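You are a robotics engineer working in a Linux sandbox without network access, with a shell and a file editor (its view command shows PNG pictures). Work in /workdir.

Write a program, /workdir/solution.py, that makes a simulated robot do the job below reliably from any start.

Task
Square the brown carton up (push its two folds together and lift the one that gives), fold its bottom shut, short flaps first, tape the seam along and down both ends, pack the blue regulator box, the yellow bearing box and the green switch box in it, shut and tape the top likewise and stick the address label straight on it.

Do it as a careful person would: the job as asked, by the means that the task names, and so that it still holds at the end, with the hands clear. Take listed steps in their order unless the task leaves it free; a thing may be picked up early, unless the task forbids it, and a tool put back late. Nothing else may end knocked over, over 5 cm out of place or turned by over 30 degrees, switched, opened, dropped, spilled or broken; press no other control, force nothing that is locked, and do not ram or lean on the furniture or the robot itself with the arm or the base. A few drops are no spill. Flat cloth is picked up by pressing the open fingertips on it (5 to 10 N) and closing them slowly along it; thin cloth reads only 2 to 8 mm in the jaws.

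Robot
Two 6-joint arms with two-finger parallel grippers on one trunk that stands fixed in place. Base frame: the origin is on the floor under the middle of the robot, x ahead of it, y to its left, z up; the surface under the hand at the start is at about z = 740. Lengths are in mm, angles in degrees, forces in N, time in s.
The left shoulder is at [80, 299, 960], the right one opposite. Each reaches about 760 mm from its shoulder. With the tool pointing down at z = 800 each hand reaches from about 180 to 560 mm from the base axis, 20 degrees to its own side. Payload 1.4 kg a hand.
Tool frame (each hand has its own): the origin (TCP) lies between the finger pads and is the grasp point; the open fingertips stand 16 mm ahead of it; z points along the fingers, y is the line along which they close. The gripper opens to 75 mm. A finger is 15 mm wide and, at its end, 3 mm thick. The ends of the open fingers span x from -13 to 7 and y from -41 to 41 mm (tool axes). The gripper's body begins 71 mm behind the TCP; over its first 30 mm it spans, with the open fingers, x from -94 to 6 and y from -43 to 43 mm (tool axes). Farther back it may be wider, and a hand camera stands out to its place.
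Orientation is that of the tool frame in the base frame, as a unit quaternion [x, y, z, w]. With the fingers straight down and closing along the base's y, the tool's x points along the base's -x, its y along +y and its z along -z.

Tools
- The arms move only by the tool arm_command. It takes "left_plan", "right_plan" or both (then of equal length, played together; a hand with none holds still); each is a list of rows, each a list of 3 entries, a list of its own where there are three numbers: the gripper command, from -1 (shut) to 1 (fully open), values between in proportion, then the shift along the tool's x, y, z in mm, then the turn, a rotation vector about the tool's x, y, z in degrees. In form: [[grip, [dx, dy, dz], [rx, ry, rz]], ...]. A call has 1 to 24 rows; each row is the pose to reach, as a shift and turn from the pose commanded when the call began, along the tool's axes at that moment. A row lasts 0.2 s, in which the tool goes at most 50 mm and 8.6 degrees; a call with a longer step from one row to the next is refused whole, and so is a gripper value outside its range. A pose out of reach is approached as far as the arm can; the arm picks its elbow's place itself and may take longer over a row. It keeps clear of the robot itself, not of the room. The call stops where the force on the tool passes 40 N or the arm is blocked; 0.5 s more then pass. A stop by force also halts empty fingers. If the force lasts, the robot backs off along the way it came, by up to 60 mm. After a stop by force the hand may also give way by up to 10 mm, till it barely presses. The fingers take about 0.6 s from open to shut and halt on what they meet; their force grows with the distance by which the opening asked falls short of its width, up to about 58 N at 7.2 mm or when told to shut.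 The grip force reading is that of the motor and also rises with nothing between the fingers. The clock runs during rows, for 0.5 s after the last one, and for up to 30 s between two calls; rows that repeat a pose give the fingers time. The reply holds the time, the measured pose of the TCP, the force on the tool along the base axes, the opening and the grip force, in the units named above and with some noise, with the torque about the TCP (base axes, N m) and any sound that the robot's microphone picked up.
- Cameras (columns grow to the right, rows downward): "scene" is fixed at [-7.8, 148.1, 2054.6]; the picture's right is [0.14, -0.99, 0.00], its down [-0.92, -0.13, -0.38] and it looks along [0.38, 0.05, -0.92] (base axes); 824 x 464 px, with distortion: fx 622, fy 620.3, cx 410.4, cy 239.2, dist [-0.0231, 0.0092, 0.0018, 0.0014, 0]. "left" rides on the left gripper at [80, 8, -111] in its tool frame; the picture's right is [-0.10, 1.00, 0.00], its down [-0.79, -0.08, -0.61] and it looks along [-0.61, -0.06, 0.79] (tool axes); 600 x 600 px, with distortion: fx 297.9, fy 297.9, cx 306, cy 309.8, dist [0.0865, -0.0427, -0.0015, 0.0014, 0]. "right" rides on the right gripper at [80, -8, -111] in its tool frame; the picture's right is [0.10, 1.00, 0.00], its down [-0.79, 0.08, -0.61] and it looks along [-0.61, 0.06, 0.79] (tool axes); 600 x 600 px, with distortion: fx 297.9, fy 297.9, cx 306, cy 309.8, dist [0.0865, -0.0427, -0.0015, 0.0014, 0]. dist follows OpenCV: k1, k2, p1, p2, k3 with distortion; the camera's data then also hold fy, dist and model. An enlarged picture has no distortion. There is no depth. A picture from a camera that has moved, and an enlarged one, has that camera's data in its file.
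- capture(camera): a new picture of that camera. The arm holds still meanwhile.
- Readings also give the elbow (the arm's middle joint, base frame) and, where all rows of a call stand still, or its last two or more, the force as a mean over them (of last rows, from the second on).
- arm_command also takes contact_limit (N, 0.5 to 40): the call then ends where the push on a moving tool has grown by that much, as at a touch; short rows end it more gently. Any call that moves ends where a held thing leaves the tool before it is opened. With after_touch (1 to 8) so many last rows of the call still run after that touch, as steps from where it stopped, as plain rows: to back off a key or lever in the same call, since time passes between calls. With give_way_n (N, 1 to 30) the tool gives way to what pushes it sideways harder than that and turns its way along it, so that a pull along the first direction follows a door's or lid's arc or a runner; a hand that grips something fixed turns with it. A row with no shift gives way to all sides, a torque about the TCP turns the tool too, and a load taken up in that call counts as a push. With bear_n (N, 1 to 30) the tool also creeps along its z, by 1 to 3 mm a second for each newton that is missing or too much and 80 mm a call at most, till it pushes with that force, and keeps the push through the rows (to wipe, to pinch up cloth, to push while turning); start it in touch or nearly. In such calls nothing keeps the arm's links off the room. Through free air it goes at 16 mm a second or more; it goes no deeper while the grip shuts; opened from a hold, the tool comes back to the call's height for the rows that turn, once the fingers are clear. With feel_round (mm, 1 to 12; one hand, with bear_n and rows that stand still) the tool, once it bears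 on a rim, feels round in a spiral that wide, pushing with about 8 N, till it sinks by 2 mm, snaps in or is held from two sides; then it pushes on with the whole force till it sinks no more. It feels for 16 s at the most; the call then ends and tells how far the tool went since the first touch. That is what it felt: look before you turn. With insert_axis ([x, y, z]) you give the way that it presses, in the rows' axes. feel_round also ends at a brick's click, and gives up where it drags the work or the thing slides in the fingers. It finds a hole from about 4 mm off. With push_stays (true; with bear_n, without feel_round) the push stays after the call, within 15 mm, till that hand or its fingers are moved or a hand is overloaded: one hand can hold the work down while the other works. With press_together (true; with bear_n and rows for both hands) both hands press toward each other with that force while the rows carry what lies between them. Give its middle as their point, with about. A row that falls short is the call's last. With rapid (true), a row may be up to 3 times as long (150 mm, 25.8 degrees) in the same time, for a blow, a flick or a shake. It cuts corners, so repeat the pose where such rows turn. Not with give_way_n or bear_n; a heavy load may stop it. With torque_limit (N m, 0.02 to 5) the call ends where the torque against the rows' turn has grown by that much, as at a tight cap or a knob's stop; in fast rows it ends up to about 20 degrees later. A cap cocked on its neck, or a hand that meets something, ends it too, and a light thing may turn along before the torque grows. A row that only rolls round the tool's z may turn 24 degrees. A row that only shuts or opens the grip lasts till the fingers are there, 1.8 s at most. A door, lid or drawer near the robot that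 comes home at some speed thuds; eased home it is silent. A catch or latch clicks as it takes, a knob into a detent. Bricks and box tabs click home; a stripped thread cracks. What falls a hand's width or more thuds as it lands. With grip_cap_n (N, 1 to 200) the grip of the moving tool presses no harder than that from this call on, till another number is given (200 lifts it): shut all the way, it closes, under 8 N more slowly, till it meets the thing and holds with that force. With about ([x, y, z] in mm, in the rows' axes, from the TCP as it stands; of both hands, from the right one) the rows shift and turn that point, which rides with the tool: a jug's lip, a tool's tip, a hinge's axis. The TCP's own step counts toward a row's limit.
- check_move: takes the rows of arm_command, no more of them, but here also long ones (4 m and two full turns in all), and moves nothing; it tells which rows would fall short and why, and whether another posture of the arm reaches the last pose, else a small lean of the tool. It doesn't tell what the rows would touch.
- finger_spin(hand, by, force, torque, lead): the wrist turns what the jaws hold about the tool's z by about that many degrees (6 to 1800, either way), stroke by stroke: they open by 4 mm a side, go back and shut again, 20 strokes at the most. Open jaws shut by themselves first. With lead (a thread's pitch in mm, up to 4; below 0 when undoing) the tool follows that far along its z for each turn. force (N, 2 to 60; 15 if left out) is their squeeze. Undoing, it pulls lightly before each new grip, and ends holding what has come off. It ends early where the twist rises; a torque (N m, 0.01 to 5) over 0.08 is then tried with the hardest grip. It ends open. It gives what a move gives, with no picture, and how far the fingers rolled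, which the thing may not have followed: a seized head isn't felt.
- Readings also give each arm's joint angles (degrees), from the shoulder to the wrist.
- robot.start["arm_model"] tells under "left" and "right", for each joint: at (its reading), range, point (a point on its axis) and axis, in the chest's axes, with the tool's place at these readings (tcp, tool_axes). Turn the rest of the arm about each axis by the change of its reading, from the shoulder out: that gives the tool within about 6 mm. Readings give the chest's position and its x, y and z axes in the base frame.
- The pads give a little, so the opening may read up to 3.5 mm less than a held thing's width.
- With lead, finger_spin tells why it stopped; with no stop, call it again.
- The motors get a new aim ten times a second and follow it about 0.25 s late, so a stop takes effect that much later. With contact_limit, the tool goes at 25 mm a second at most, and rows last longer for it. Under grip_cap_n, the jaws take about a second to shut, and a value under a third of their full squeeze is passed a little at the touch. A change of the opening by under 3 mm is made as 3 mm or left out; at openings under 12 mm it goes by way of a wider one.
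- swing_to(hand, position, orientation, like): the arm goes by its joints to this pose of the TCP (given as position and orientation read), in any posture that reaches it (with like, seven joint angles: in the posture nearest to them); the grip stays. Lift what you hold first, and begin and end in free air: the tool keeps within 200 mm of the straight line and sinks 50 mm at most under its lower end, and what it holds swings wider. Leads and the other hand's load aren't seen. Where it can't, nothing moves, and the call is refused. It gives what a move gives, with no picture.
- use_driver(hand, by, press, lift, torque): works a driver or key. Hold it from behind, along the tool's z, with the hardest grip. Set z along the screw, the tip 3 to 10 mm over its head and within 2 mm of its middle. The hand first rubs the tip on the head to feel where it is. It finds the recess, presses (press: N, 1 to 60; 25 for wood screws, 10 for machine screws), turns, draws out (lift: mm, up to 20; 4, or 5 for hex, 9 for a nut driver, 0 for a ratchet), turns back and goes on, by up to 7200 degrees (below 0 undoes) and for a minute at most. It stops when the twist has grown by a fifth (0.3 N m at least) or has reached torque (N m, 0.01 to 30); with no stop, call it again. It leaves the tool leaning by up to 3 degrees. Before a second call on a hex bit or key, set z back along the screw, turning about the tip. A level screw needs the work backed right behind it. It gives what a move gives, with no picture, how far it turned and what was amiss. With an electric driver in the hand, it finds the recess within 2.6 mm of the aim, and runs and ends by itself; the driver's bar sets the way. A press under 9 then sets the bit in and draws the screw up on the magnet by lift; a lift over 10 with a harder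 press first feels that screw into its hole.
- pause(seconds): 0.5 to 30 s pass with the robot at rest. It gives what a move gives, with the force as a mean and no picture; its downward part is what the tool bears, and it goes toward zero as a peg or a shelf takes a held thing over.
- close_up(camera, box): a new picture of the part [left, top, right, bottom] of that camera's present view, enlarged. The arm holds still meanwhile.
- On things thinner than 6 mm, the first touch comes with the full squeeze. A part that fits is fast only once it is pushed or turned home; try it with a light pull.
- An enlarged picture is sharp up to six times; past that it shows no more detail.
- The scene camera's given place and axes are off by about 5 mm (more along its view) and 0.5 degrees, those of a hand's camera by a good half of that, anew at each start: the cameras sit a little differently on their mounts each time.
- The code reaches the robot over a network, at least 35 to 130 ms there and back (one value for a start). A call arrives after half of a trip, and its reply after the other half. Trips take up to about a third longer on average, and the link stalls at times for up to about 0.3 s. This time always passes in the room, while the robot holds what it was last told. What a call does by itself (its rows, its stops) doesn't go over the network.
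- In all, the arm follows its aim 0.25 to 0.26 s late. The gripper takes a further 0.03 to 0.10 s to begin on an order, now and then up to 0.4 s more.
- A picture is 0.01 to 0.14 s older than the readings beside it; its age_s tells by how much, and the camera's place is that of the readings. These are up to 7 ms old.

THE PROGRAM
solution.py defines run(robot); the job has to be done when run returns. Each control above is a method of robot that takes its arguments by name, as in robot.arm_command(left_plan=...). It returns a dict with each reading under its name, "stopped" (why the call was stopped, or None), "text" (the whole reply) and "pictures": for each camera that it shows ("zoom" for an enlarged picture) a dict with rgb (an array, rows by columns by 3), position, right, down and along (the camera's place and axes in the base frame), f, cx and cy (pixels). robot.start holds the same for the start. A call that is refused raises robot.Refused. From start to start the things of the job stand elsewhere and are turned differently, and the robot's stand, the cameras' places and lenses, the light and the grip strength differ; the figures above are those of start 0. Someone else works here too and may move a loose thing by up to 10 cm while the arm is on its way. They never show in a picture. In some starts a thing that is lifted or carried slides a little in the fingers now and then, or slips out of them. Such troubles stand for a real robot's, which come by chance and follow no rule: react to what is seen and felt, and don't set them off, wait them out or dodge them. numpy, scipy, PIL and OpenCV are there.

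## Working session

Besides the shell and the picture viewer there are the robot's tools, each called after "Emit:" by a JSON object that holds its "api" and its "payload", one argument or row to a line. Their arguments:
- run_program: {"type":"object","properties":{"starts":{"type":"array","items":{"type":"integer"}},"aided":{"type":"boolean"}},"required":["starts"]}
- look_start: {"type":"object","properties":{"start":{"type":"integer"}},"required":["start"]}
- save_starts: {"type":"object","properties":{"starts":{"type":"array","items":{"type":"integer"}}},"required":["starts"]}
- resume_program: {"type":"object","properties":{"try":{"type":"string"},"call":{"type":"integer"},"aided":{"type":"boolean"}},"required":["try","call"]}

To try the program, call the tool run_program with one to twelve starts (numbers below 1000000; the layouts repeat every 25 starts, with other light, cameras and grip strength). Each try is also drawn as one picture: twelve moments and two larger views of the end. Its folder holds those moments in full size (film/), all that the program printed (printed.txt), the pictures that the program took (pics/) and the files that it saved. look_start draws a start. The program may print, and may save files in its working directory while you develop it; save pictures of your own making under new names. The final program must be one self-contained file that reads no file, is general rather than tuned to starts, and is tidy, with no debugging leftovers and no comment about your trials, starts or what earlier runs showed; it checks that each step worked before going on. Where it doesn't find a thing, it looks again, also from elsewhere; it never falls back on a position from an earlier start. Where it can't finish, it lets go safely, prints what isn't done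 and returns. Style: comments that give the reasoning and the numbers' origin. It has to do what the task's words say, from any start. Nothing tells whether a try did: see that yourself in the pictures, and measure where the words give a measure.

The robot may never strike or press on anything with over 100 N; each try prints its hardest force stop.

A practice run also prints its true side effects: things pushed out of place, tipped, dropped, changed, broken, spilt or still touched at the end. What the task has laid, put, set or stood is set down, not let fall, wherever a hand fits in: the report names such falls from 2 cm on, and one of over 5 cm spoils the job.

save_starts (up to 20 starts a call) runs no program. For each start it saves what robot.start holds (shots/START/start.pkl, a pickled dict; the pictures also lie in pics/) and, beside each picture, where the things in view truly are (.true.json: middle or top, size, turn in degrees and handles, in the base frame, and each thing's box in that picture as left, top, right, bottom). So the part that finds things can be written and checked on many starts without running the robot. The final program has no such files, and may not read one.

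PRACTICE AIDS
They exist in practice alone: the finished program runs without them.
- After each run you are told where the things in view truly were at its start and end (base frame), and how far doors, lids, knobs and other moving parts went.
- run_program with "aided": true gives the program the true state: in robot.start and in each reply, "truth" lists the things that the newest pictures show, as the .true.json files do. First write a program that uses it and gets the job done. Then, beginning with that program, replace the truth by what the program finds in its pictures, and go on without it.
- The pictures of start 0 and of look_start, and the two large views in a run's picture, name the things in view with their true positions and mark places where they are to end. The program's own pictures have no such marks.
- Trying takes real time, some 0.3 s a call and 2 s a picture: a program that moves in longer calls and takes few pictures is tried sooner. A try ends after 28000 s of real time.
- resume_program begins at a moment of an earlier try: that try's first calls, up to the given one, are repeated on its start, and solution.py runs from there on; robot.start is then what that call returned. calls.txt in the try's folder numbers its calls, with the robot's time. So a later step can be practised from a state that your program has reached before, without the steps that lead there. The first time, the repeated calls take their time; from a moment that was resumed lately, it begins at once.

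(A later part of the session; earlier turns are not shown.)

Emit:
{"api": "run_program", "payload": {
  "starts": [0,12,6,22],
  "aided": true
}}

```text
start 0: the program ran to its end; ended at 163 s after 103 calls; force stops 0; side effects: none; picture: runs/068_start0/film.png
truly, at the start (base frame, mm): blue regulator box middle [582.0, 418.0, 760.0], turned 102.0 degrees; brown carton inside top [410.0, 175.0, 828.0], turned -90.0 degrees; yellow bearing box middle [358.0, 490.0, 755.0], turned -133.0 degrees; green switch box middle [677.0, 339.0, 757.0], turned 87.0 degrees; address label middle [690.0, -60.0, 815.0], turned -90.0 degrees; brown carton back bottom flap middle [361.0, 5.0, 752.0], turned to 0.0 degrees (shut 90.0, open 0.0); brown carton back wall middle [455.0, 5.0, 752.0], turned to 178.0 degrees (shut 90.0, open 0.0); brown carton left bottom flap middle [365.0, 210.0, 749.0], turned to 0.0 degrees (shut 90.0, open 0.0); brown carton front bottom flap middle [361.0, 175.0, 742.0], turned to 0.0 degrees (shut 90.0, open 0.0); brown carton left wall middle [455.0, 210.0, 749.0], turned to 2.0 degrees (shut 90.0, open 0.0); brown carton back top flap middle [549.0, 5.0, 752.0], turned to 0.0 degrees (shut 90.0, open 0.0); red tape gun middle [499.0, -246.0, 769.0], turned 10.0 degrees; brown carton left top flap middle [545.0, 210.0, 749.0], turned to 0.0 degrees (shut 90.0, open 0.0); brown carton front top flap middle [549.0, 175.0, 742.0], turned to 0.0 degrees (shut 90.0, open 0.0)
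truly, at the end (base frame, mm): blue regulator box middle [582.0, 418.0, 760.0], turned 102.0 degrees; brown carton inside top [410.0, 175.0, 828.0], turned -90.0 degrees; yellow bearing box middle [358.0, 490.0, 755.0], turned -133.0 degrees; green switch box middle [677.0, 339.0, 757.0], turned 87.0 degrees; address label middle [690.0, -60.0, 815.0], turned -90.0 degrees; brown carton left bottom flap middle [365.0, 210.0, 749.0], turned to 0.0 degrees (shut 90.0, open 0.0); brown carton front bottom flap middle [361.0, 175.0, 742.0], turned to 0.0 degrees (shut 90.0, open 0.0); brown carton left wall middle [455.0, 210.0, 749.0], turned to 2.0 degrees (shut 90.0, open 0.0); red tape gun middle [499.0, -246.0, 769.0], turned 10.0 degrees; brown carton back wall middle [455.0, 5.0, 752.0], turned to 178.0 degrees (shut 90.0, open 0.0); brown carton back bottom flap middle [361.0, 5.0, 752.0], turned to 0.0 degrees (shut 90.0, open 0.0); brown carton back top flap middle [549.0, 5.0, 752.0], turned to 0.0 degrees (shut 90.0, open 0.0); brown carton left top flap middle [545.0, 210.0, 749.0], turned to 0.0 degrees (shut 90.0, open 0.0); brown carton front top flap middle [549.0, 175.0, 742.0], turned to 0.0 degrees (shut 90.0, open 0.0); label feeder middle [716.0, -60.0, 777.0], turned -90.0 degrees
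truly, parts that move: brown carton back bottom flap turns from 90 (shut) to 0 (open) degrees: 0 at the start, 0 to 0 on the way, 0 at the end; brown carton back wall turns from 90 (shut) to 0 (open) degrees: 178 at the start, 178 to 178 on the way, 178 at the end; brown carton left bottom flap turns from 90 (shut) to 0 (open) degrees: 0 at the start, 0 to 0 on the way, 0 at the end; brown carton front bottom flap turns from 90 (shut) to 0 (open) degrees: 0 at the start, 0 to 0 on the way, 0 at the end; brown carton left wall turns from 90 (shut) to 0 (open) degrees: 2 at the start, 2 to 2 on the way, 2 at the end; brown carton back top flap turns from 90 (shut) to 0 (open) degrees: 0 at the start, 0 to 0 on the way, 0 at the end; brown carton left top flap turns from 90 (shut) to 0 (open) degrees: 0 at the start, 0 to 0 on the way, 0 at the end; brown carton front top flap turns from 90 (shut) to 0 (open) degrees: 0 at the start, 0 to 0 on the way, 0 at the end
find_carton: the carton is not to be seen
find_carton: the carton is not to be seen
find_carton: the carton is not to be seen
find_carton: the carton is not to be seen
find_carton: the carton is not to be seen
UNFINISHED find_carton

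start 12: the program ran to its end; ended at 204 s after 144 calls; force stops 0; side effects: none; picture: runs/068_start12/film.png
truly, at the start (base frame, mm): blue regulator box middle [617.0, 525.0, 760.0], turned 84.0 degrees; brown carton inside top [451.0, 337.0, 828.0], turned -117.0 degrees; yellow bearing box middle [675.0, 432.0, 755.0], turned 85.0 degrees; green switch box middle [410.0, 519.0, 757.0], turned 2.0 degrees; address label middle [725.0, -22.0, 815.0], turned -92.0 degrees; brown carton front bottom flap middle [407.0, 359.0, 742.0], turned to 0.0 degrees (shut 90.0, open 0.0); brown carton left bottom flap middle [426.0, 388.0, 749.0], turned to 0.0 degrees (shut 90.0, open 0.0); brown carton right bottom flap middle [318.0, 174.0, 745.0], turned to -0.0 degrees (shut 90.0, open 0.0); brown carton right wall middle [398.0, 133.0, 745.0], turned to 2.0 degrees (shut 90.0, open 0.0); brown carton back bottom flap middle [331.0, 207.0, 752.0], turned to 0.0 degrees (shut 90.0, open 0.0); brown carton back wall middle [414.0, 165.0, 752.0], turned to 178.0 degrees (shut 90.0, open 0.0); brown carton right top flap middle [479.0, 93.0, 745.0], turned to -0.0 degrees (shut 90.0, open 0.0); brown carton left wall middle [507.0, 348.0, 749.0], turned to 2.0 degrees (shut 90.0, open 0.0); brown carton back top flap middle [498.0, 122.0, 752.0], turned to 0.0 degrees (shut 90.0, open 0.0); red tape gun middle [499.0, -168.0, 769.0], turned 21.0 degrees; brown carton left top flap middle [587.0, 307.0, 749.0], turned to 0.0 degrees (shut 90.0, open 0.0)
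truly, at the end (base frame, mm): brown carton middle [491.0, 316.0, 742.0], turned -117.0 degrees; blue regulator box middle [617.0, 525.0, 760.0], turned 84.0 degrees; brown carton inside top [451.0, 337.0, 828.0], turned -117.0 degrees; yellow bearing box middle [675.0, 432.0, 755.0], turned 85.0 degrees; green switch box middle [410.0, 519.0, 757.0], turned 2.0 degrees; address label middle [725.0, -22.0, 815.0], turned -92.0 degrees; brown carton back wall middle [414.0, 165.0, 752.0], turned to 178.0 degrees (shut 90.0, open 0.0); red tape gun middle [499.0, -168.0, 769.0], turned 21.0 degrees; brown carton back bottom flap middle [331.0, 207.0, 752.0], turned to 0.0 degrees (shut 90.0, open 0.0); brown carton left wall middle [507.0, 348.0, 749.0], turned to 2.0 degrees (shut 90.0, open 0.0); brown carton back top flap middle [498.0, 122.0, 752.0], turned to 0.0 degrees (shut 90.0, open 0.0); brown carton front bottom flap middle [407.0, 359.0, 742.0], turned to 0.0 degrees (shut 90.0, open 0.0); brown carton right wall middle [398.0, 133.0, 745.0], turned to 2.0 degrees (shut 90.0, open 0.0); brown carton left bottom flap middle [426.0, 388.0, 749.0], turned to 0.0 degrees (shut 90.0, open 0.0); brown carton front top flap middle [575.0, 274.0, 742.0], turned to 0.0 degrees (shut 90.0, open 0.0); brown carton left top flap middle [587.0, 307.0, 749.0], turned to 0.0 degrees (shut 90.0, open 0.0)
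truly, parts that move: brown carton front bottom flap turns from 90 (shut) to 0 (open) degrees: 0 at the start, 0 to 0 on the way, 0 at the end; brown carton left bottom flap turns from 90 (shut) to 0 (open) degrees: 0 at the start, 0 to 0 on the way, 0 at the end; brown carton right bottom flap turns from 90 (shut) to 0 (open) degrees: -0 at the start, -0 to -0 on the way, -0 at the end; brown carton right wall turns from 90 (shut) to 0 (open) degrees: 2 at the start, 2 to 2 on the way, 2 at the end; brown carton back bottom flap turns from 90 (shut) to 0 (open) degrees: 0 at the start, 0 to 0 on the way, 0 at the end; brown carton back wall turns from 90 (shut) to 0 (open) degrees: 178 at the start, 178 to 178 on the way, 178 at the end; brown carton right top flap turns from 90 (shut) to 0 (open) degrees: -0 at the start, -0 to -0 on the way, -0 at the end; brown carton left wall turns from 90 (shut) to 0 (open) degrees: 2 at the start, 2 to 2 on the way, 2 at the end
calibrate: the carton is not to be seen
calibrate: the carton is not to be seen
calibrate: the carton is not to be seen
calibrate: the carton is not to be seen
calibrate: the carton is not to be seen
UNFINISHED calibrate

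start 6: the program ran to its end; ended at 5 s after 30 calls; force stops 0; side effects: none; picture: runs/068_start6/film.png
truly, at the start (base frame, mm): brown carton middle [358.0, 185.0, 742.0], turned -64.0 degrees; blue regulator box middle [288.0, 390.0, 760.0], turned -113.0 degrees; brown carton inside top [318.0, 165.0, 828.0], turned -64.0 degrees; yellow bearing box middle [583.0, 482.0, 755.0], turned -114.0 degrees; green switch box middle [434.0, 479.0, 757.0], turned -179.0 degrees; address label middle [673.0, -89.0, 815.0], turned -97.0 degrees; brown carton back bottom flap middle [348.0, -9.0, 752.0], turned to 0.0 degrees (shut 90.0, open 0.0); brown carton front bottom flap middle [273.0, 143.0, 742.0], turned to 0.0 degrees (shut 90.0, open 0.0); brown carton left bottom flap middle [261.0, 176.0, 749.0], turned to 0.0 degrees (shut 90.0, open 0.0); brown carton back wall middle [433.0, 32.0, 752.0], turned to 178.0 degrees (shut 90.0, open 0.0); brown carton left wall middle [342.0, 216.0, 749.0], turned to 2.0 degrees (shut 90.0, open 0.0); brown carton left top flap middle [423.0, 256.0, 749.0], turned to 0.0 degrees (shut 90.0, open 0.0); brown carton front top flap middle [442.0, 226.0, 742.0], turned to 0.0 degrees (shut 90.0, open 0.0); brown carton back top flap middle [517.0, 74.0, 752.0], turned to 0.0 degrees (shut 90.0, open 0.0); boxed table fan middle [455.0, 725.0, 820.0], turned -90.0 degrees; red tape gun middle [447.0, -203.0, 769.0], turned 15.0 degrees
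truly, at the end (base frame, mm): brown carton middle [358.0, 185.0, 742.0], turned -64.0 degrees; blue regulator box middle [288.0, 390.0, 760.0], turned -113.0 degrees; brown carton inside top [318.0, 165.0, 828.0], turned -64.0 degrees; yellow bearing box middle [583.0, 482.0, 755.0], turned -114.0 degrees; green switch box middle [434.0, 479.0, 757.0], turned -179.0 degrees; address label middle [673.0, -89.0, 815.0], turned -97.0 degrees; brown carton back bottom flap middle [348.0, -9.0, 752.0], turned to 0.0 degrees (shut 90.0, open 0.0); brown carton front bottom flap middle [273.0, 143.0, 742.0], turned to 0.0 degrees (shut 90.0, open 0.0); brown carton left bottom flap middle [261.0, 176.0, 749.0], turned to 0.0 degrees (shut 90.0, open 0.0); brown carton back wall middle [433.0, 32.0, 752.0], turned to 178.0 degrees (shut 90.0, open 0.0); brown carton left wall middle [342.0, 216.0, 749.0], turned to 2.0 degrees (shut 90.0, open 0.0); brown carton left top flap middle [423.0, 256.0, 749.0], turned to 0.0 degrees (shut 90.0, open 0.0); brown carton front top flap middle [442.0, 226.0, 742.0], turned to 0.0 degrees (shut 90.0, open 0.0); brown carton back top flap middle [517.0, 74.0, 752.0], turned to 0.0 degrees (shut 90.0, open 0.0); boxed table fan middle [455.0, 725.0, 820.0], turned -90.0 degrees; red tape gun middle [447.0, -203.0, 769.0], turned 15.0 degrees
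truly, parts that move: brown carton back bottom flap turns from 90 (shut) to 0 (open) degrees: 0 at the start, 0 to 0 on the way, 0 at the end; brown carton front bottom flap turns from 90 (shut) to 0 (open) degrees: 0 at the start, 0 to 0 on the way, 0 at the end; brown carton left bottom flap turns from 90 (shut) to 0 (open) degrees: 0 at the start, 0 to 0 on the way, 0 at the end; brown carton back wall turns from 90 (shut) to 0 (open) degrees: 178 at the start, 178 to 178 on the way, 178 at the end; brown carton left wall turns from 90 (shut) to 0 (open) degrees: 2 at the start, 2 to 2 on the way, 2 at the end; brown carton left top flap turns from 90 (shut) to 0 (open) degrees: 0 at the start, 0 to 0 on the way, 0 at the end; brown carton front top flap turns from 90 (shut) to 0 (open) degrees: 0 at the start, 0 to 0 on the way, 0 at the end; brown carton back top flap turns from 90 (shut) to 0 (open) degrees: 0 at the start, 0 to 0 on the way, 0 at the end
ot a number from -1 to 1
while getting the right hand free: the robot refused: 1.0026666666666664 is not a number from -1 to 1
find_carton: the robot refused: 1.0026666666666664 is not a number from -1 to 1
while getting the left hand free: the robot refused: 1.0026666666666664 is not a number from -1 to 1
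while getting the left hand free: the robot refused: 1.0026666666666664 is not a number from -1 to 1
while getting the right hand free: the robot refused: 1.0026666666666664 is not a number from -1 to 1
while getting the right hand free: the robot refused: 1.0026666666666664 is not a number from -1 to 1
find_carton: the robot refused: 1.0026666666666664 is not a number from -1 to 1
while getting the left hand free: the robot refused: 1.0026666666666664 is not a number from -1 to 1
while getting the left hand free: the robot refused: 1.0026666666666664 is not a number from -1 to 1
while getting the right hand free: the robot refused: 1.0026666666666664 is not a number from -1 to 1
while getting the right hand free: the robot refused: 1.0026666666666664 is not a number from -1 to 1
find_carton: the robot refused: 1.0026666666666664 is not a number from -1 to 1
while getting the left hand free: the robot refused: 1.0026666666666664 is not a number from -1 to 1
while getting the left hand free: the robot refused: 1.0026666666666664 is not a number from -1 to 1
while getting the right hand free: the robot refused: 1.0026666666666664 is not a number from -1 to 1
while getting the right hand free: the robot refused: 1.0026666666666664 is not a number from -1 to 1
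find_carton: the robot refused: 1.0026666666666664 is not a number from -1 to 1
while getting the left hand free: the robot refused: 1.0026666666666664 is not a number from -1 to 1
while getting the left hand free: the robot refused: 1.0026666666666664 is not a number from -1 to 1
while getting the right hand free: the robot refused: 1.0026666666666664 is not a number from -1 to 1
while getting the right hand free: the robot refused: 1.0026666666666664 is not a number from -1 to 1
UNFINISHED find_carton
while getting the left hand free: the robot refused: 1.0026666666666664 is not a number from -1 to 1
while getting the left hand free: the robot refused: 1.0026666666666664 is not a number from -1 to 1
while getting the right hand free: the robot refused: 1.0026666666666664 is not a number from -1 to 1
while getting the right hand free: the robot refused: 1.0026666666666664 is not a number from -1 to 1

start 22: the program ran to its end; ended at 166 s after 103 calls; force stops 0; side effects: none; picture: runs/068_start22/film.png
truly, at the start (base frame, mm): brown carton middle [515.0, 141.0, 742.0], turned -77.0 degrees; blue regulator box middle [451.0, 342.0, 760.0], turned -110.0 degrees; brown carton inside top [471.0, 132.0, 828.0], turned -77.0 degrees; yellow bearing box middle [476.0, 521.0, 755.0], turned 34.0 degrees; green switch box middle [633.0, 328.0, 757.0], turned -16.0 degrees; address label middle [765.0, -57.0, 815.0], turned -93.0 degrees; brown carton back bottom flap middle [460.0, -45.0, 752.0], turned to 0.0 degrees (shut 90.0, open 0.0); brown carton left bottom flap middle [420.0, 156.0, 749.0], turned to 0.0 degrees (shut 90.0, open 0.0); brown carton front bottom flap middle [423.0, 121.0, 742.0], turned to 0.0 degrees (shut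 90.0, open 0.0); brown carton right bottom flap middle [472.0, -78.0, 745.0], turned to -0.0 degrees (shut 90.0, open 0.0); brown carton left wall middle [507.0, 176.0, 749.0], turned to 2.0 degrees (shut 90.0, open 0.0); brown carton back wall middle [552.0, -25.0, 752.0], turned to 178.0 degrees (shut 90.0, open 0.0); brown carton left top flap middle [595.0, 195.0, 749.0], turned to 0.0 degrees (shut 90.0, open 0.0); red tape gun middle [536.0, -214.0, 769.0], turned -6.0 degrees; brown carton front top flap middle [607.0, 162.0, 742.0], turned to 0.0 degrees (shut 90.0, open 0.0); brown carton back top flap middle [644.0, -4.0, 752.0], turned to 0.0 degrees (shut 90.0, open 0.0)
truly, at the end (base frame, mm): blue regulator box middle [451.0, 342.0, 760.0], turned -110.0 degrees; brown carton inside top [471.0, 132.0, 828.0], turned -77.0 degrees; yellow bearing box middle [476.0, 521.0, 755.0], turned 34.0 degrees; green switch box middle [633.0, 328.0, 757.0], turned -16.0 degrees; address label middle [765.0, -57.0, 815.0], turned -93.0 degrees; brown carton left bottom flap middle [420.0, 156.0, 749.0], turned to 0.0 degrees (shut 90.0, open 0.0); brown carton back bottom flap middle [460.0, -45.0, 752.0], turned to 0.0 degrees (shut 90.0, open 0.0); brown carton front bottom flap middle [423.0, 121.0, 742.0], turned to 0.0 degrees (shut 90.0, open 0.0); red tape gun middle [536.0, -214.0, 769.0], turned -6.0 degrees; brown carton back wall middle [552.0, -25.0, 752.0], turned to 178.0 degrees (shut 90.0, open 0.0); brown carton left wall middle [507.0, 176.0, 749.0], turned to 2.0 degrees (shut 90.0, open 0.0); brown carton back top flap middle [644.0, -4.0, 752.0], turned to 0.0 degrees (shut 90.0, open 0.0); brown carton left top flap middle [595.0, 195.0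, 749.0], turned to 0.0 degrees (shut 90.0, open 0.0)
truly, parts that move: brown carton back bottom flap turns from 90 (shut) to 0 (open) degrees: 0 at the start, 0 to 0 on the way, 0 at the end; brown carton left bottom flap turns from 90 (shut) to 0 (open) degrees: 0 at the start, 0 to 0 on the way, 0 at the end; brown carton front bottom flap turns from 90 (shut) to 0 (open) degrees: 0 at the start, 0 to 0 on the way, 0 at the end; brown carton right bottom flap turns from 90 (shut) to 0 (open) degrees: -0 at the start, -0 to -0 on the way, -0 at the end; brown carton left wall turns from 90 (shut) to 0 (open) degrees: 2 at the start, 2 to 2 on the way, 2 at the end; brown carton back wall turns from 90 (shut) to 0 (open) degrees: 178 at the start, 178 to 178 on the way, 178 at the end; brown carton left top flap turns from 90 (shut) to 0 (open) degrees: 0 at the start, 0 to 0 on the way, 0 at the end; brown carton front top flap turns from 90 (shut) to 0 (open) degrees: 0 at the start, 0 to 0 on the way, 0 at the end
find_carton: the carton is not to be seen
find_carton: the carton is not to be seen
find_carton: the carton is not to be seen
find_carton: the carton is not to be seen
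find_carton: the carton is not to be seen
UNFINISHED find_carton
```

```bash
cd /workdir && ls && ls runs | tail -8 && wc -l src/*
```

```text
__pycache__
dev
pics
runs
shots
solution.py
src
start0
tmp
064_start0
065_start0
066_start0
067_start0
068_start0
068_start12
068_start22
068_start6
  119 src/a_geometry.py
  311 src/b_arms.py
  320 src/c_vision.py
  202 src/d_things.py
  136 src/e_job.py
  707 src/f_steps.py
   43 src/g_run.py
 1838 total
```

```bash
cd /workdir && cat src/a_geometry.py src/b_arms.py
```

```text
"""Square up a flat carton, tape its bottom, pack three boxes, tape its top and label it.

Lengths are in mm, angles in degrees and forces in N. Poses are 4 x 4 matrices in the base
frame unless a name says otherwise.

Three ideas carry the program:
  * The arms' readings are off by up to 2.5 degrees a joint, so they and the cameras are first
    calibrated on the flat carton. All plans are made in that true space.
  * The arms are soft and feel little. A force is made by commanding the pose that the joints'
    stiffness needs for it (see `pressing`), not by feedback.
  * Things are found by fitting the outline of a model to their colour in several pictures.
    Every step looks before it acts and looks again to see that it worked.
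"""
import itertools

import cv2
import numpy as np
from scipy.spatial.transform import Rotation

SIDES = ("left", "right")
SIGN = {"left": 1, "right": -1}  # the side of the base's y on which an arm stands
TABLE = 740.0  # height of the table, from the robot's description
X, Y, Z = np.eye(3)


class Setback(Exception):
    """Something went other than planned; the step may look again and start over."""


# ---------------------------------------------------------------------------- geometry

def sind(a):
    return np.sin(np.radians(a))


def cosd(a):
    return np.cos(np.radians(a))


def norm(v):
    return np.linalg.norm(v, axis=-1)


def unit(v):
    v = np.asarray(v, float)
    return v / (norm(v)[..., None] + 1e-12)


def wrap(angle, period=360):
    return (angle + period / 2) % period - period / 2


def ramp(value, zero, one):
    """A soft threshold: 0 at `zero`, 1 at `one`."""
    return np.clip((value - zero) / (one - zero), 0, 1)


def rot(axis, angle):
    """The matrix of a turn about a unit axis."""
    x, y, z = axis
    k = np.array([[0, -z, y], [z, 0, -x], [-y, x, 0]])
    return np.eye(3) + sind(angle) * k + (1 - cosd(angle)) * k @ k


def rot_by(vector):
    return rot(unit(vector), norm(vector))


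def turn_of(R):
    return np.degrees(Rotation.from_matrix(R).as_rotvec())


def pose(p=(0, 0, 0), R=None):
    T = np.eye(4)
    T[:3, 3] = p
    if R is not None:
        T[:3, :3] = R
    return T


def spot(x, y, yaw=0, z=TABLE):
    """A level frame."""
    return pose((x, y, z), rot(Z, yaw))


def raised(T, height):
    return pose((0, 0, height)) @ T


def inverse(T):
    return pose(-T[:3, :3].T @ T[:3, 3], T[:3, :3].T)


def at(T, points):
    return np.asarray(points, float) @ T[:3, :3].T + T[:3, 3]


def yaw_of(T):
    return np.degrees(np.arctan2(T[1, 0], T[0, 0]))


def axes(z, x):
    """The orientation with this z axis and its x axis as near to `x` as can be."""
    z = unit(z)
    x = unit(x - np.dot(x, z) * z)
    return np.column_stack([x, np.cross(z, x), z])


def blend(A, B, t):
    turn = turn_of(B[:3, :3] @ A[:3, :3].T)
    return pose(A[:3, 3] * (1 - t) + B[:3, 3] * t, rot_by(turn * t) @ A[:3, :3])


def gap(A, B):
    """Distance and angle between two poses."""
    return norm(A[:3, 3] - B[:3, 3]), norm(turn_of(A[:3, :3].T @ B[:3, :3]))


DOWN = axes(-Z, -X)  # fingers straight down, closing along the base's y


# ---------------------------------------------------------------------------- kinematics
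# From robot.start["arm_model"]: a base turn, three parallel joints, a wrist yaw and a roll.
# The readings' third entry is no joint and is left out.

UPPER_ARM, FOREARM, WRIST_LINK = 264.0, 252.2, 74.0
ELBOW_CROOK = 13.76  # the forearm's bend: the arm is straight at this elbow reading
WRIST_TO_TCP = np.array([44.3, 0, 166.0])
LOWEST = np.array([-148, -88, ELBOW_CROOK + 8, -88, 2, -118])
HIGHEST = np.array([173, 118, 175, 88, 178, 118])
# N m per radian, from how far the joints trail under the tape gun's weight.
STIFFNESS = np.array([80, 80, 80, 10, 10, 10.0])

FINGERTIP = (-3, 0, 16)  # the middle of the fingers' ends, in the tool frame
FINGER_BACK = (7, 0, 16)  # the end of their straight side; the other side slopes away


def arm_base(side):
    return np.array([60.0, 300 * SIGN[side], 960])


def links(side, q):
    """The tool's pose, and the places of shoulder, elbow and the two wrist joints."""
    s = -SIGN[side]
    heading = rot(Z, s * q[0])
    pitch = q[1] + q[2] + q[3]
    points = [arm_base(side) + 20 * heading[:, 0]]
    for length, a in ((UPPER_ARM, q[1]), (FOREARM, q[1] + q[2] - ELBOW_CROOK), (WRIST_LINK, pitch)):
        points.append(points[-1] + length * (sind(a) * heading[:, 0] + cosd(a) * Z))
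    R = heading @ rot(Y, pitch) @ rot(X, s * (q[4] - 90)) @ rot(Z, s * q[5])
    return pose(points[-1] + R @ WRIST_TO_TCP, R), np.array(points)


def tool_at(side, q):
    return links(side, q)[0]


def joints_for(side, T):
    """The elbow-up joint angles for a pose. Out of reach, the elbow comes out past straight."""
    s = -SIGN[side]
    wrist = at(T, -WRIST_TO_TCP) - arm_base(side)
    heading = np.degrees(np.arctan2(wrist[1], wrist[0]))
    R = rot(Z, -heading) @ T[:3, :3]
    pitch = wrap(np.degrees(np.arctan2(R[0, 2], R[2, 2])) - 150) + 150
    yaw = -np.degrees(np.arcsin(np.clip(R[1, 2], -1, 1)))
    rest = (rot(Y, pitch) @ rot(X, yaw)).T @ R
    roll = np.degrees(np.arctan2(rest[1, 0], rest[0, 0]))
    out = norm(wrist[:2]) - 20 - WRIST_LINK * sind(pitch)
    up = wrist[2] - WRIST_LINK * cosd(pitch)
    span = np.hypot(out, up)
    bend = np.arccos(np.clip((span ** 2 - UPPER_ARM ** 2 - FOREARM ** 2)
                             / (2 * UPPER_ARM * FOREARM), -1, 1))
    shoulder = np.degrees(np.arctan2(out, up)
                          - np.arctan2(FOREARM * np.sin(bend), UPPER_ARM + FOREARM * np.cos(bend)))
    elbow = np.degrees(bend) + ELBOW_CROOK
    too_far = max(0, span - UPPER_ARM - FOREARM)
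    return np.array([s * heading, shoulder, elbow - too_far / 4, pitch - shoulder - elbow,
                     90 + s * yaw, s * roll])


def margin(side, T):
    """Degrees left to the nearest joint's end at this pose; below 0 it is out of reach."""
    q = joints_for(side, T)
    return min((q - LOWEST).min(), (HIGHEST - q).min())


def with_point(place, R, point=FINGERTIP):
    """The pose of this orientation that brings a point of the tool to a place."""
    return pose(np.asarray(place, float) - R @ point, R)


def bearing(side, T, *loads):
    """The command that leaves the soft arm at T under outer loads, each (place, force)."""
    q = joints_for(side, T)
    here = tool_at(side, q)
    torque = np.zeros(6)
    for i, step in enumerate(np.eye(6) * 0.01):
        moved = tool_at(side, q + step) @ inverse(here)
        work = sum((at(moved, place) - place) @ force for place, force in loads)
        torque[i] = work / 1000 / np.radians(0.01)
    return tool_at(side, q - np.degrees(torque / STIFFNESS)) @ inverse(here) @ T


def pressing(side, T, force, point=FINGERTIP):
    """The command with which a point of the tool, held up at T, pushes with this force."""
    return bearing(side, T, (at(T, point), -np.asarray(force, float)))


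def leaned(side, T, point=FINGERTIP):
    """T tipped outward about a point of the tool, as little as it takes to come within reach."""
    outward = unit((T[:3, 3] - arm_base(side)) * (1, 1, 0))
    for lean in range(0, 61, 3):
        tipped = with_point(at(T, point), rot(np.cross(outward, Z), lean) @ T[:3, :3], point)
        if margin(side, tipped) > 5:
            return tipped
    return T


def hand_balls(opening):
    """Balls (x, y, z, radius) that cover the gripper, in the tool frame."""
    half = opening / 2
    return np.array([ball for s in (1, -1) for ball in (
        (-3, s * (half + 2), 7, 12), (-9, s * (half + 5), -15, 19), (-22, s * (half + 8), -43, 30),
        (-18, s * 28, -80, 30), (-68, s * 25, -78, 30))] + [(-44, 0, -118, 36)])


CAMERA_BALLS = np.array([(80, 0, -125, 22), (50, 0, -135, 13), (20, 0, -140, 15)])


def moved_balls(T, balls):
    return np.c_[at(T, balls[:, :3]), balls[:, 3]]


def arm_balls(side, q):
    """Balls that cover an arm from the shoulder to the wrist."""
    shoulder, elbow, pitch_joint, yaw_joint = links(side, q)[1]
    centres = np.vstack([np.linspace(shoulder, elbow, 5), np.linspace(elbow, pitch_joint, 6)[1:],
                         yaw_joint])
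    return np.c_[centres, [55] * 5 + [45] * 4 + [50, 48]]


def clearance(balls, blocks, others):
    """The least room between balls and the table, blocks (pose, half sizes) and other balls."""
    room = [balls[:, 2] - TABLE, (norm(balls[:, None, :3] - others[:, :3]) - others[:, 3]).min(1)]
    for T, half in blocks:
        beyond = np.abs(at(inverse(T), balls[:, :3])) - half
        room.append(norm(np.maximum(beyond, 0)) + np.minimum(beyond.max(1), 0))
    return (np.min(room, axis=0) - balls[:, 3]).min()


# ---------------------------------------------------------------------------- moving the arms

def other(side):
    return SIDES[side == "left"]


def both(make):
    """A pose or a list of poses for each hand, as the arguments of a move."""
    return {side: make(side) for side in SIDES}


HAND_CAMERA = np.array([80, 0, -111])  # in the tool frame
SIGHT = rot(Y, -16) @ Z  # the middle of its free view: 22 degrees above the fingertips


def looking(eye, target, roll=0):
    """The tool's pose with its camera at `eye`; at roll 0 the fingers are beyond the target."""
    R = axes(np.subtract(target, eye), -Z) @ rot(Z, roll) @ rot(Y, 16)
    return with_point(eye, R, HAND_CAMERA)


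def viewpoint(side, target, swing=0):
    """A pose in reach from which the hand's camera looks down on a place."""
    back = rot(Z, swing) @ unit((arm_base(side) - target) * (1, 1, 0))
    poses = [looking(target + back * distance + 290 * Z, target, roll)
             for distance in range(100, 400, 40) for roll in (0, 30, -30)]
    return next((T for T in poses if margin(side, T) > 8), REST[side])


# Beside the work, out of the scene camera's way and with the whole carton in the hands' view.
REST = both(lambda side: looking((230, 390 * SIGN[side], 1050), (425, 0, 850), 15 * SIGN[side]))


class Arms:
    """Moves the hands to true poses, keeping count of what the robot was last told."""

    ROW = 0.2  # s a row lasts

    def __init__(self, robot, calibration):
        self.robot, self.calibration = robot, calibration
        self.reading = robot.start
        self.aim = both(self.read)  # commands are relative to the last one, so it has to be known
        self.adrift = set(SIDES)  # hands whose aim is known only to within the joints' friction
        self.jaws = both(self.opening)
        self.carried = both(lambda side: np.zeros((0, 4)))  # balls round a held thing
        self.blocks = {}  # what stands in the way, by name
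        self.moves = 0  # tells whether anything may have changed since a look

    def call(self, name, **arguments):
        try:
            reply = getattr(self.robot, name)(**arguments)
        except self.robot.Refused as refusal:
            raise Setback(f"the robot refused: {refusal}")
        if "left_position" in reply:
            self.reading = reply
        return reply

    def read(self, side):
        turn = Rotation.from_quat(self.reading[side + "_orientation"]).as_matrix()
        return pose(self.reading[side + "_position"], turn)

    def read_joints(self, side):
        return np.delete(self.reading[side + "_joint angles"], 2)

    def opening(self, side):
        return self.reading[side + "_opening"]

    def true_joints(self, side):
        return self.read_joints(side) + self.calibration.offsets(side)

    def where(self, side):
        """Where the tool truly is."""
        return self.calibration.correction(side, self.read_joints(side)) @ self.read(side)

    def goal(self, side):
        """Where the tool would truly be if nothing held it back."""
        return self.calibration.correction(side, joints_for(side, self.aim[side])) @ self.aim[side]

    def command(self, side, T):
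        """What the robot has to be told for a true pose; cut back to the joints' ranges."""
        q = joints_for(side, T) - self.calibration.offsets(side)
        return tool_at(side, np.clip(q, LOWEST + 0.5, HIGHEST - 0.5))

    def balls(self, side, q):
        on_tool = np.vstack([hand_balls(self.jaws[side]), CAMERA_BALLS, self.carried[side]])
        return np.vstack([moved_balls(tool_at(side, q), on_tool), arm_balls(side, q)])

    def move(self, speed=150, turn=35, jaws=None, wait=0, **ways):
        """Go straight through the poses given for each hand, both keeping step.

        `jaws` gives openings by hand, `wait` the seconds to stay at the end. A stop is a Setback.
        """
        ways = {side: [self.command(side, T) for T in np.reshape(way, (-1, 4, 4))]
                for side, way in ways.items()}
        rows = {side: [self.aim[side]] for side in ways}
        for i in range(max(map(len, ways.values()))):
            legs = {side: (rows[side][-1], way[min(i, len(way) - 1)]) for side, way in ways.items()}
            seconds = max(max(np.divide(gap(*leg), (speed, turn))) for leg in legs.values())
            count = int(seconds / self.ROW) + 1
            for side, leg in legs.items():
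                rows[side] += [blend(*leg, (k + 1) / count) for k in range(count)]
        self.jaws.update(jaws or {})
        self.play({side: path[1:] + path[-1:] * round(wait / self.ROW)
                   for side, path in rows.items()})

    def play(self, rows, **options):
        """Send commands row by row, in calls of the 24 rows that the robot takes at most."""
        for first in range(0, max(map(len, rows.values())), 24):
            plans = {}
            for side, path in rows.items():
                steps = [inverse(self.aim[side]) @ T for T in path[first:first + 24]]
                plans[side + "_plan"] = [[self.jaws[side] / 37.5 - 1, T[:3, 3].round(2).tolist(),
                                          turn_of(T[:3, :3]).round(3).tolist()] for T in steps]
            reply = self.call("arm_command", **plans, **options)
            self.moves += 1
            fell_short = "out of reach" in reply["text"]
            for side, path in rows.items():
                # After a stop the robot takes the measured pose as its command.
                self.aim[side] = self.read(side) if reply["stopped"] else path[first:first + 24][-1]
            if reply["stopped"] or fell_short:
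                self.adrift |= set(rows)
            if reply["stopped"]:
                raise Setback(f"the arm stopped: {reply['stopped']}")

    def fingers(self, side, opening, force=None):
        """Set the jaws and give them the second they take; returns the opening reached."""
        self.jaws[side] = float(np.clip(opening, 0, 75))
        self.play({side: [self.aim[side]] * 5}, **({"grip_cap_n": force} if force else {}))
        return self.opening(side)

    def settle(self, side, T, **options):
        """Go to T and make up for what friction left of the way (8 mm with a level hand)."""
        self.move(**{side: T}, **options)
        short = T[:3, 3] - self.where(side)[:3, 3]
        if norm(short) > 2:
            self.move(**{side: pose(short) @ T}, **options)

    def route(self, side, T, others):
        """Joint angles on a short way to T that keeps 20 mm clear, or comes nearest to that."""
        def detours(end):
            return [], [raised(end, 70)], [pose((-30, 60 * SIGN[side], 130)) @ end]

        start = self.goal(side)
        blocks = list(self.blocks.values())
        least, best = np.inf, None
        for vias in itertools.product(detours(start), ([], [REST[side]]), detours(T)):
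            stops = [start, *(leaned(side, V) for V in sum(vias, [])), T]
            stops = np.clip([joints_for(side, stop) for stop in stops], LOWEST, HIGHEST)
            way = [q for a, b in zip(stops, stops[1:])
                   for q in np.linspace(a, b, int(np.abs(b - a).max() / 4) + 2)[1:]]
            cost = 30 * len(way)
            for q in way:
                if cost < least:
                    cost += max(20 - clearance(self.balls(side, q), blocks, others), 0) ** 2
            if cost < least:
                least, best = cost, way
        return best

    def travel(self, jaws=None, **goals):
        """Take the hands through free air, by their joints and round what is in the way."""
        self.jaws.update(jaws or {})
        ways = {}
        for side, T in goals.items():
            mate = other(side)
            there = joints_for(mate, goals[mate]) if mate in goals else self.true_joints(mate)
            ways[side] = [tool_at(side, q) for q in self.route(side, T, self.balls(mate, there))]
        self.move(speed=230, turn=42, **ways)
        for side in self.adrift & set(goals):
            # swing_to is the one absolute command, so it makes the aim known again.
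            aim = self.aim[side]
            self.call("swing_to", hand=side, position=aim[:3, 3].tolist(),
                      orientation=Rotation.from_matrix(aim[:3, :3]).as_quat().tolist(),
                      like=list(self.reading[side + "_joint angles"]))
            self.adrift.remove(side)

    def rest(self, *sides):
        sides = [side for side in sides or SIDES
                 if side in self.adrift or max(gap(self.goal(side), REST[side])) > 15]
        if sides:
            self.travel(**{side: REST[side] for side in sides})
```

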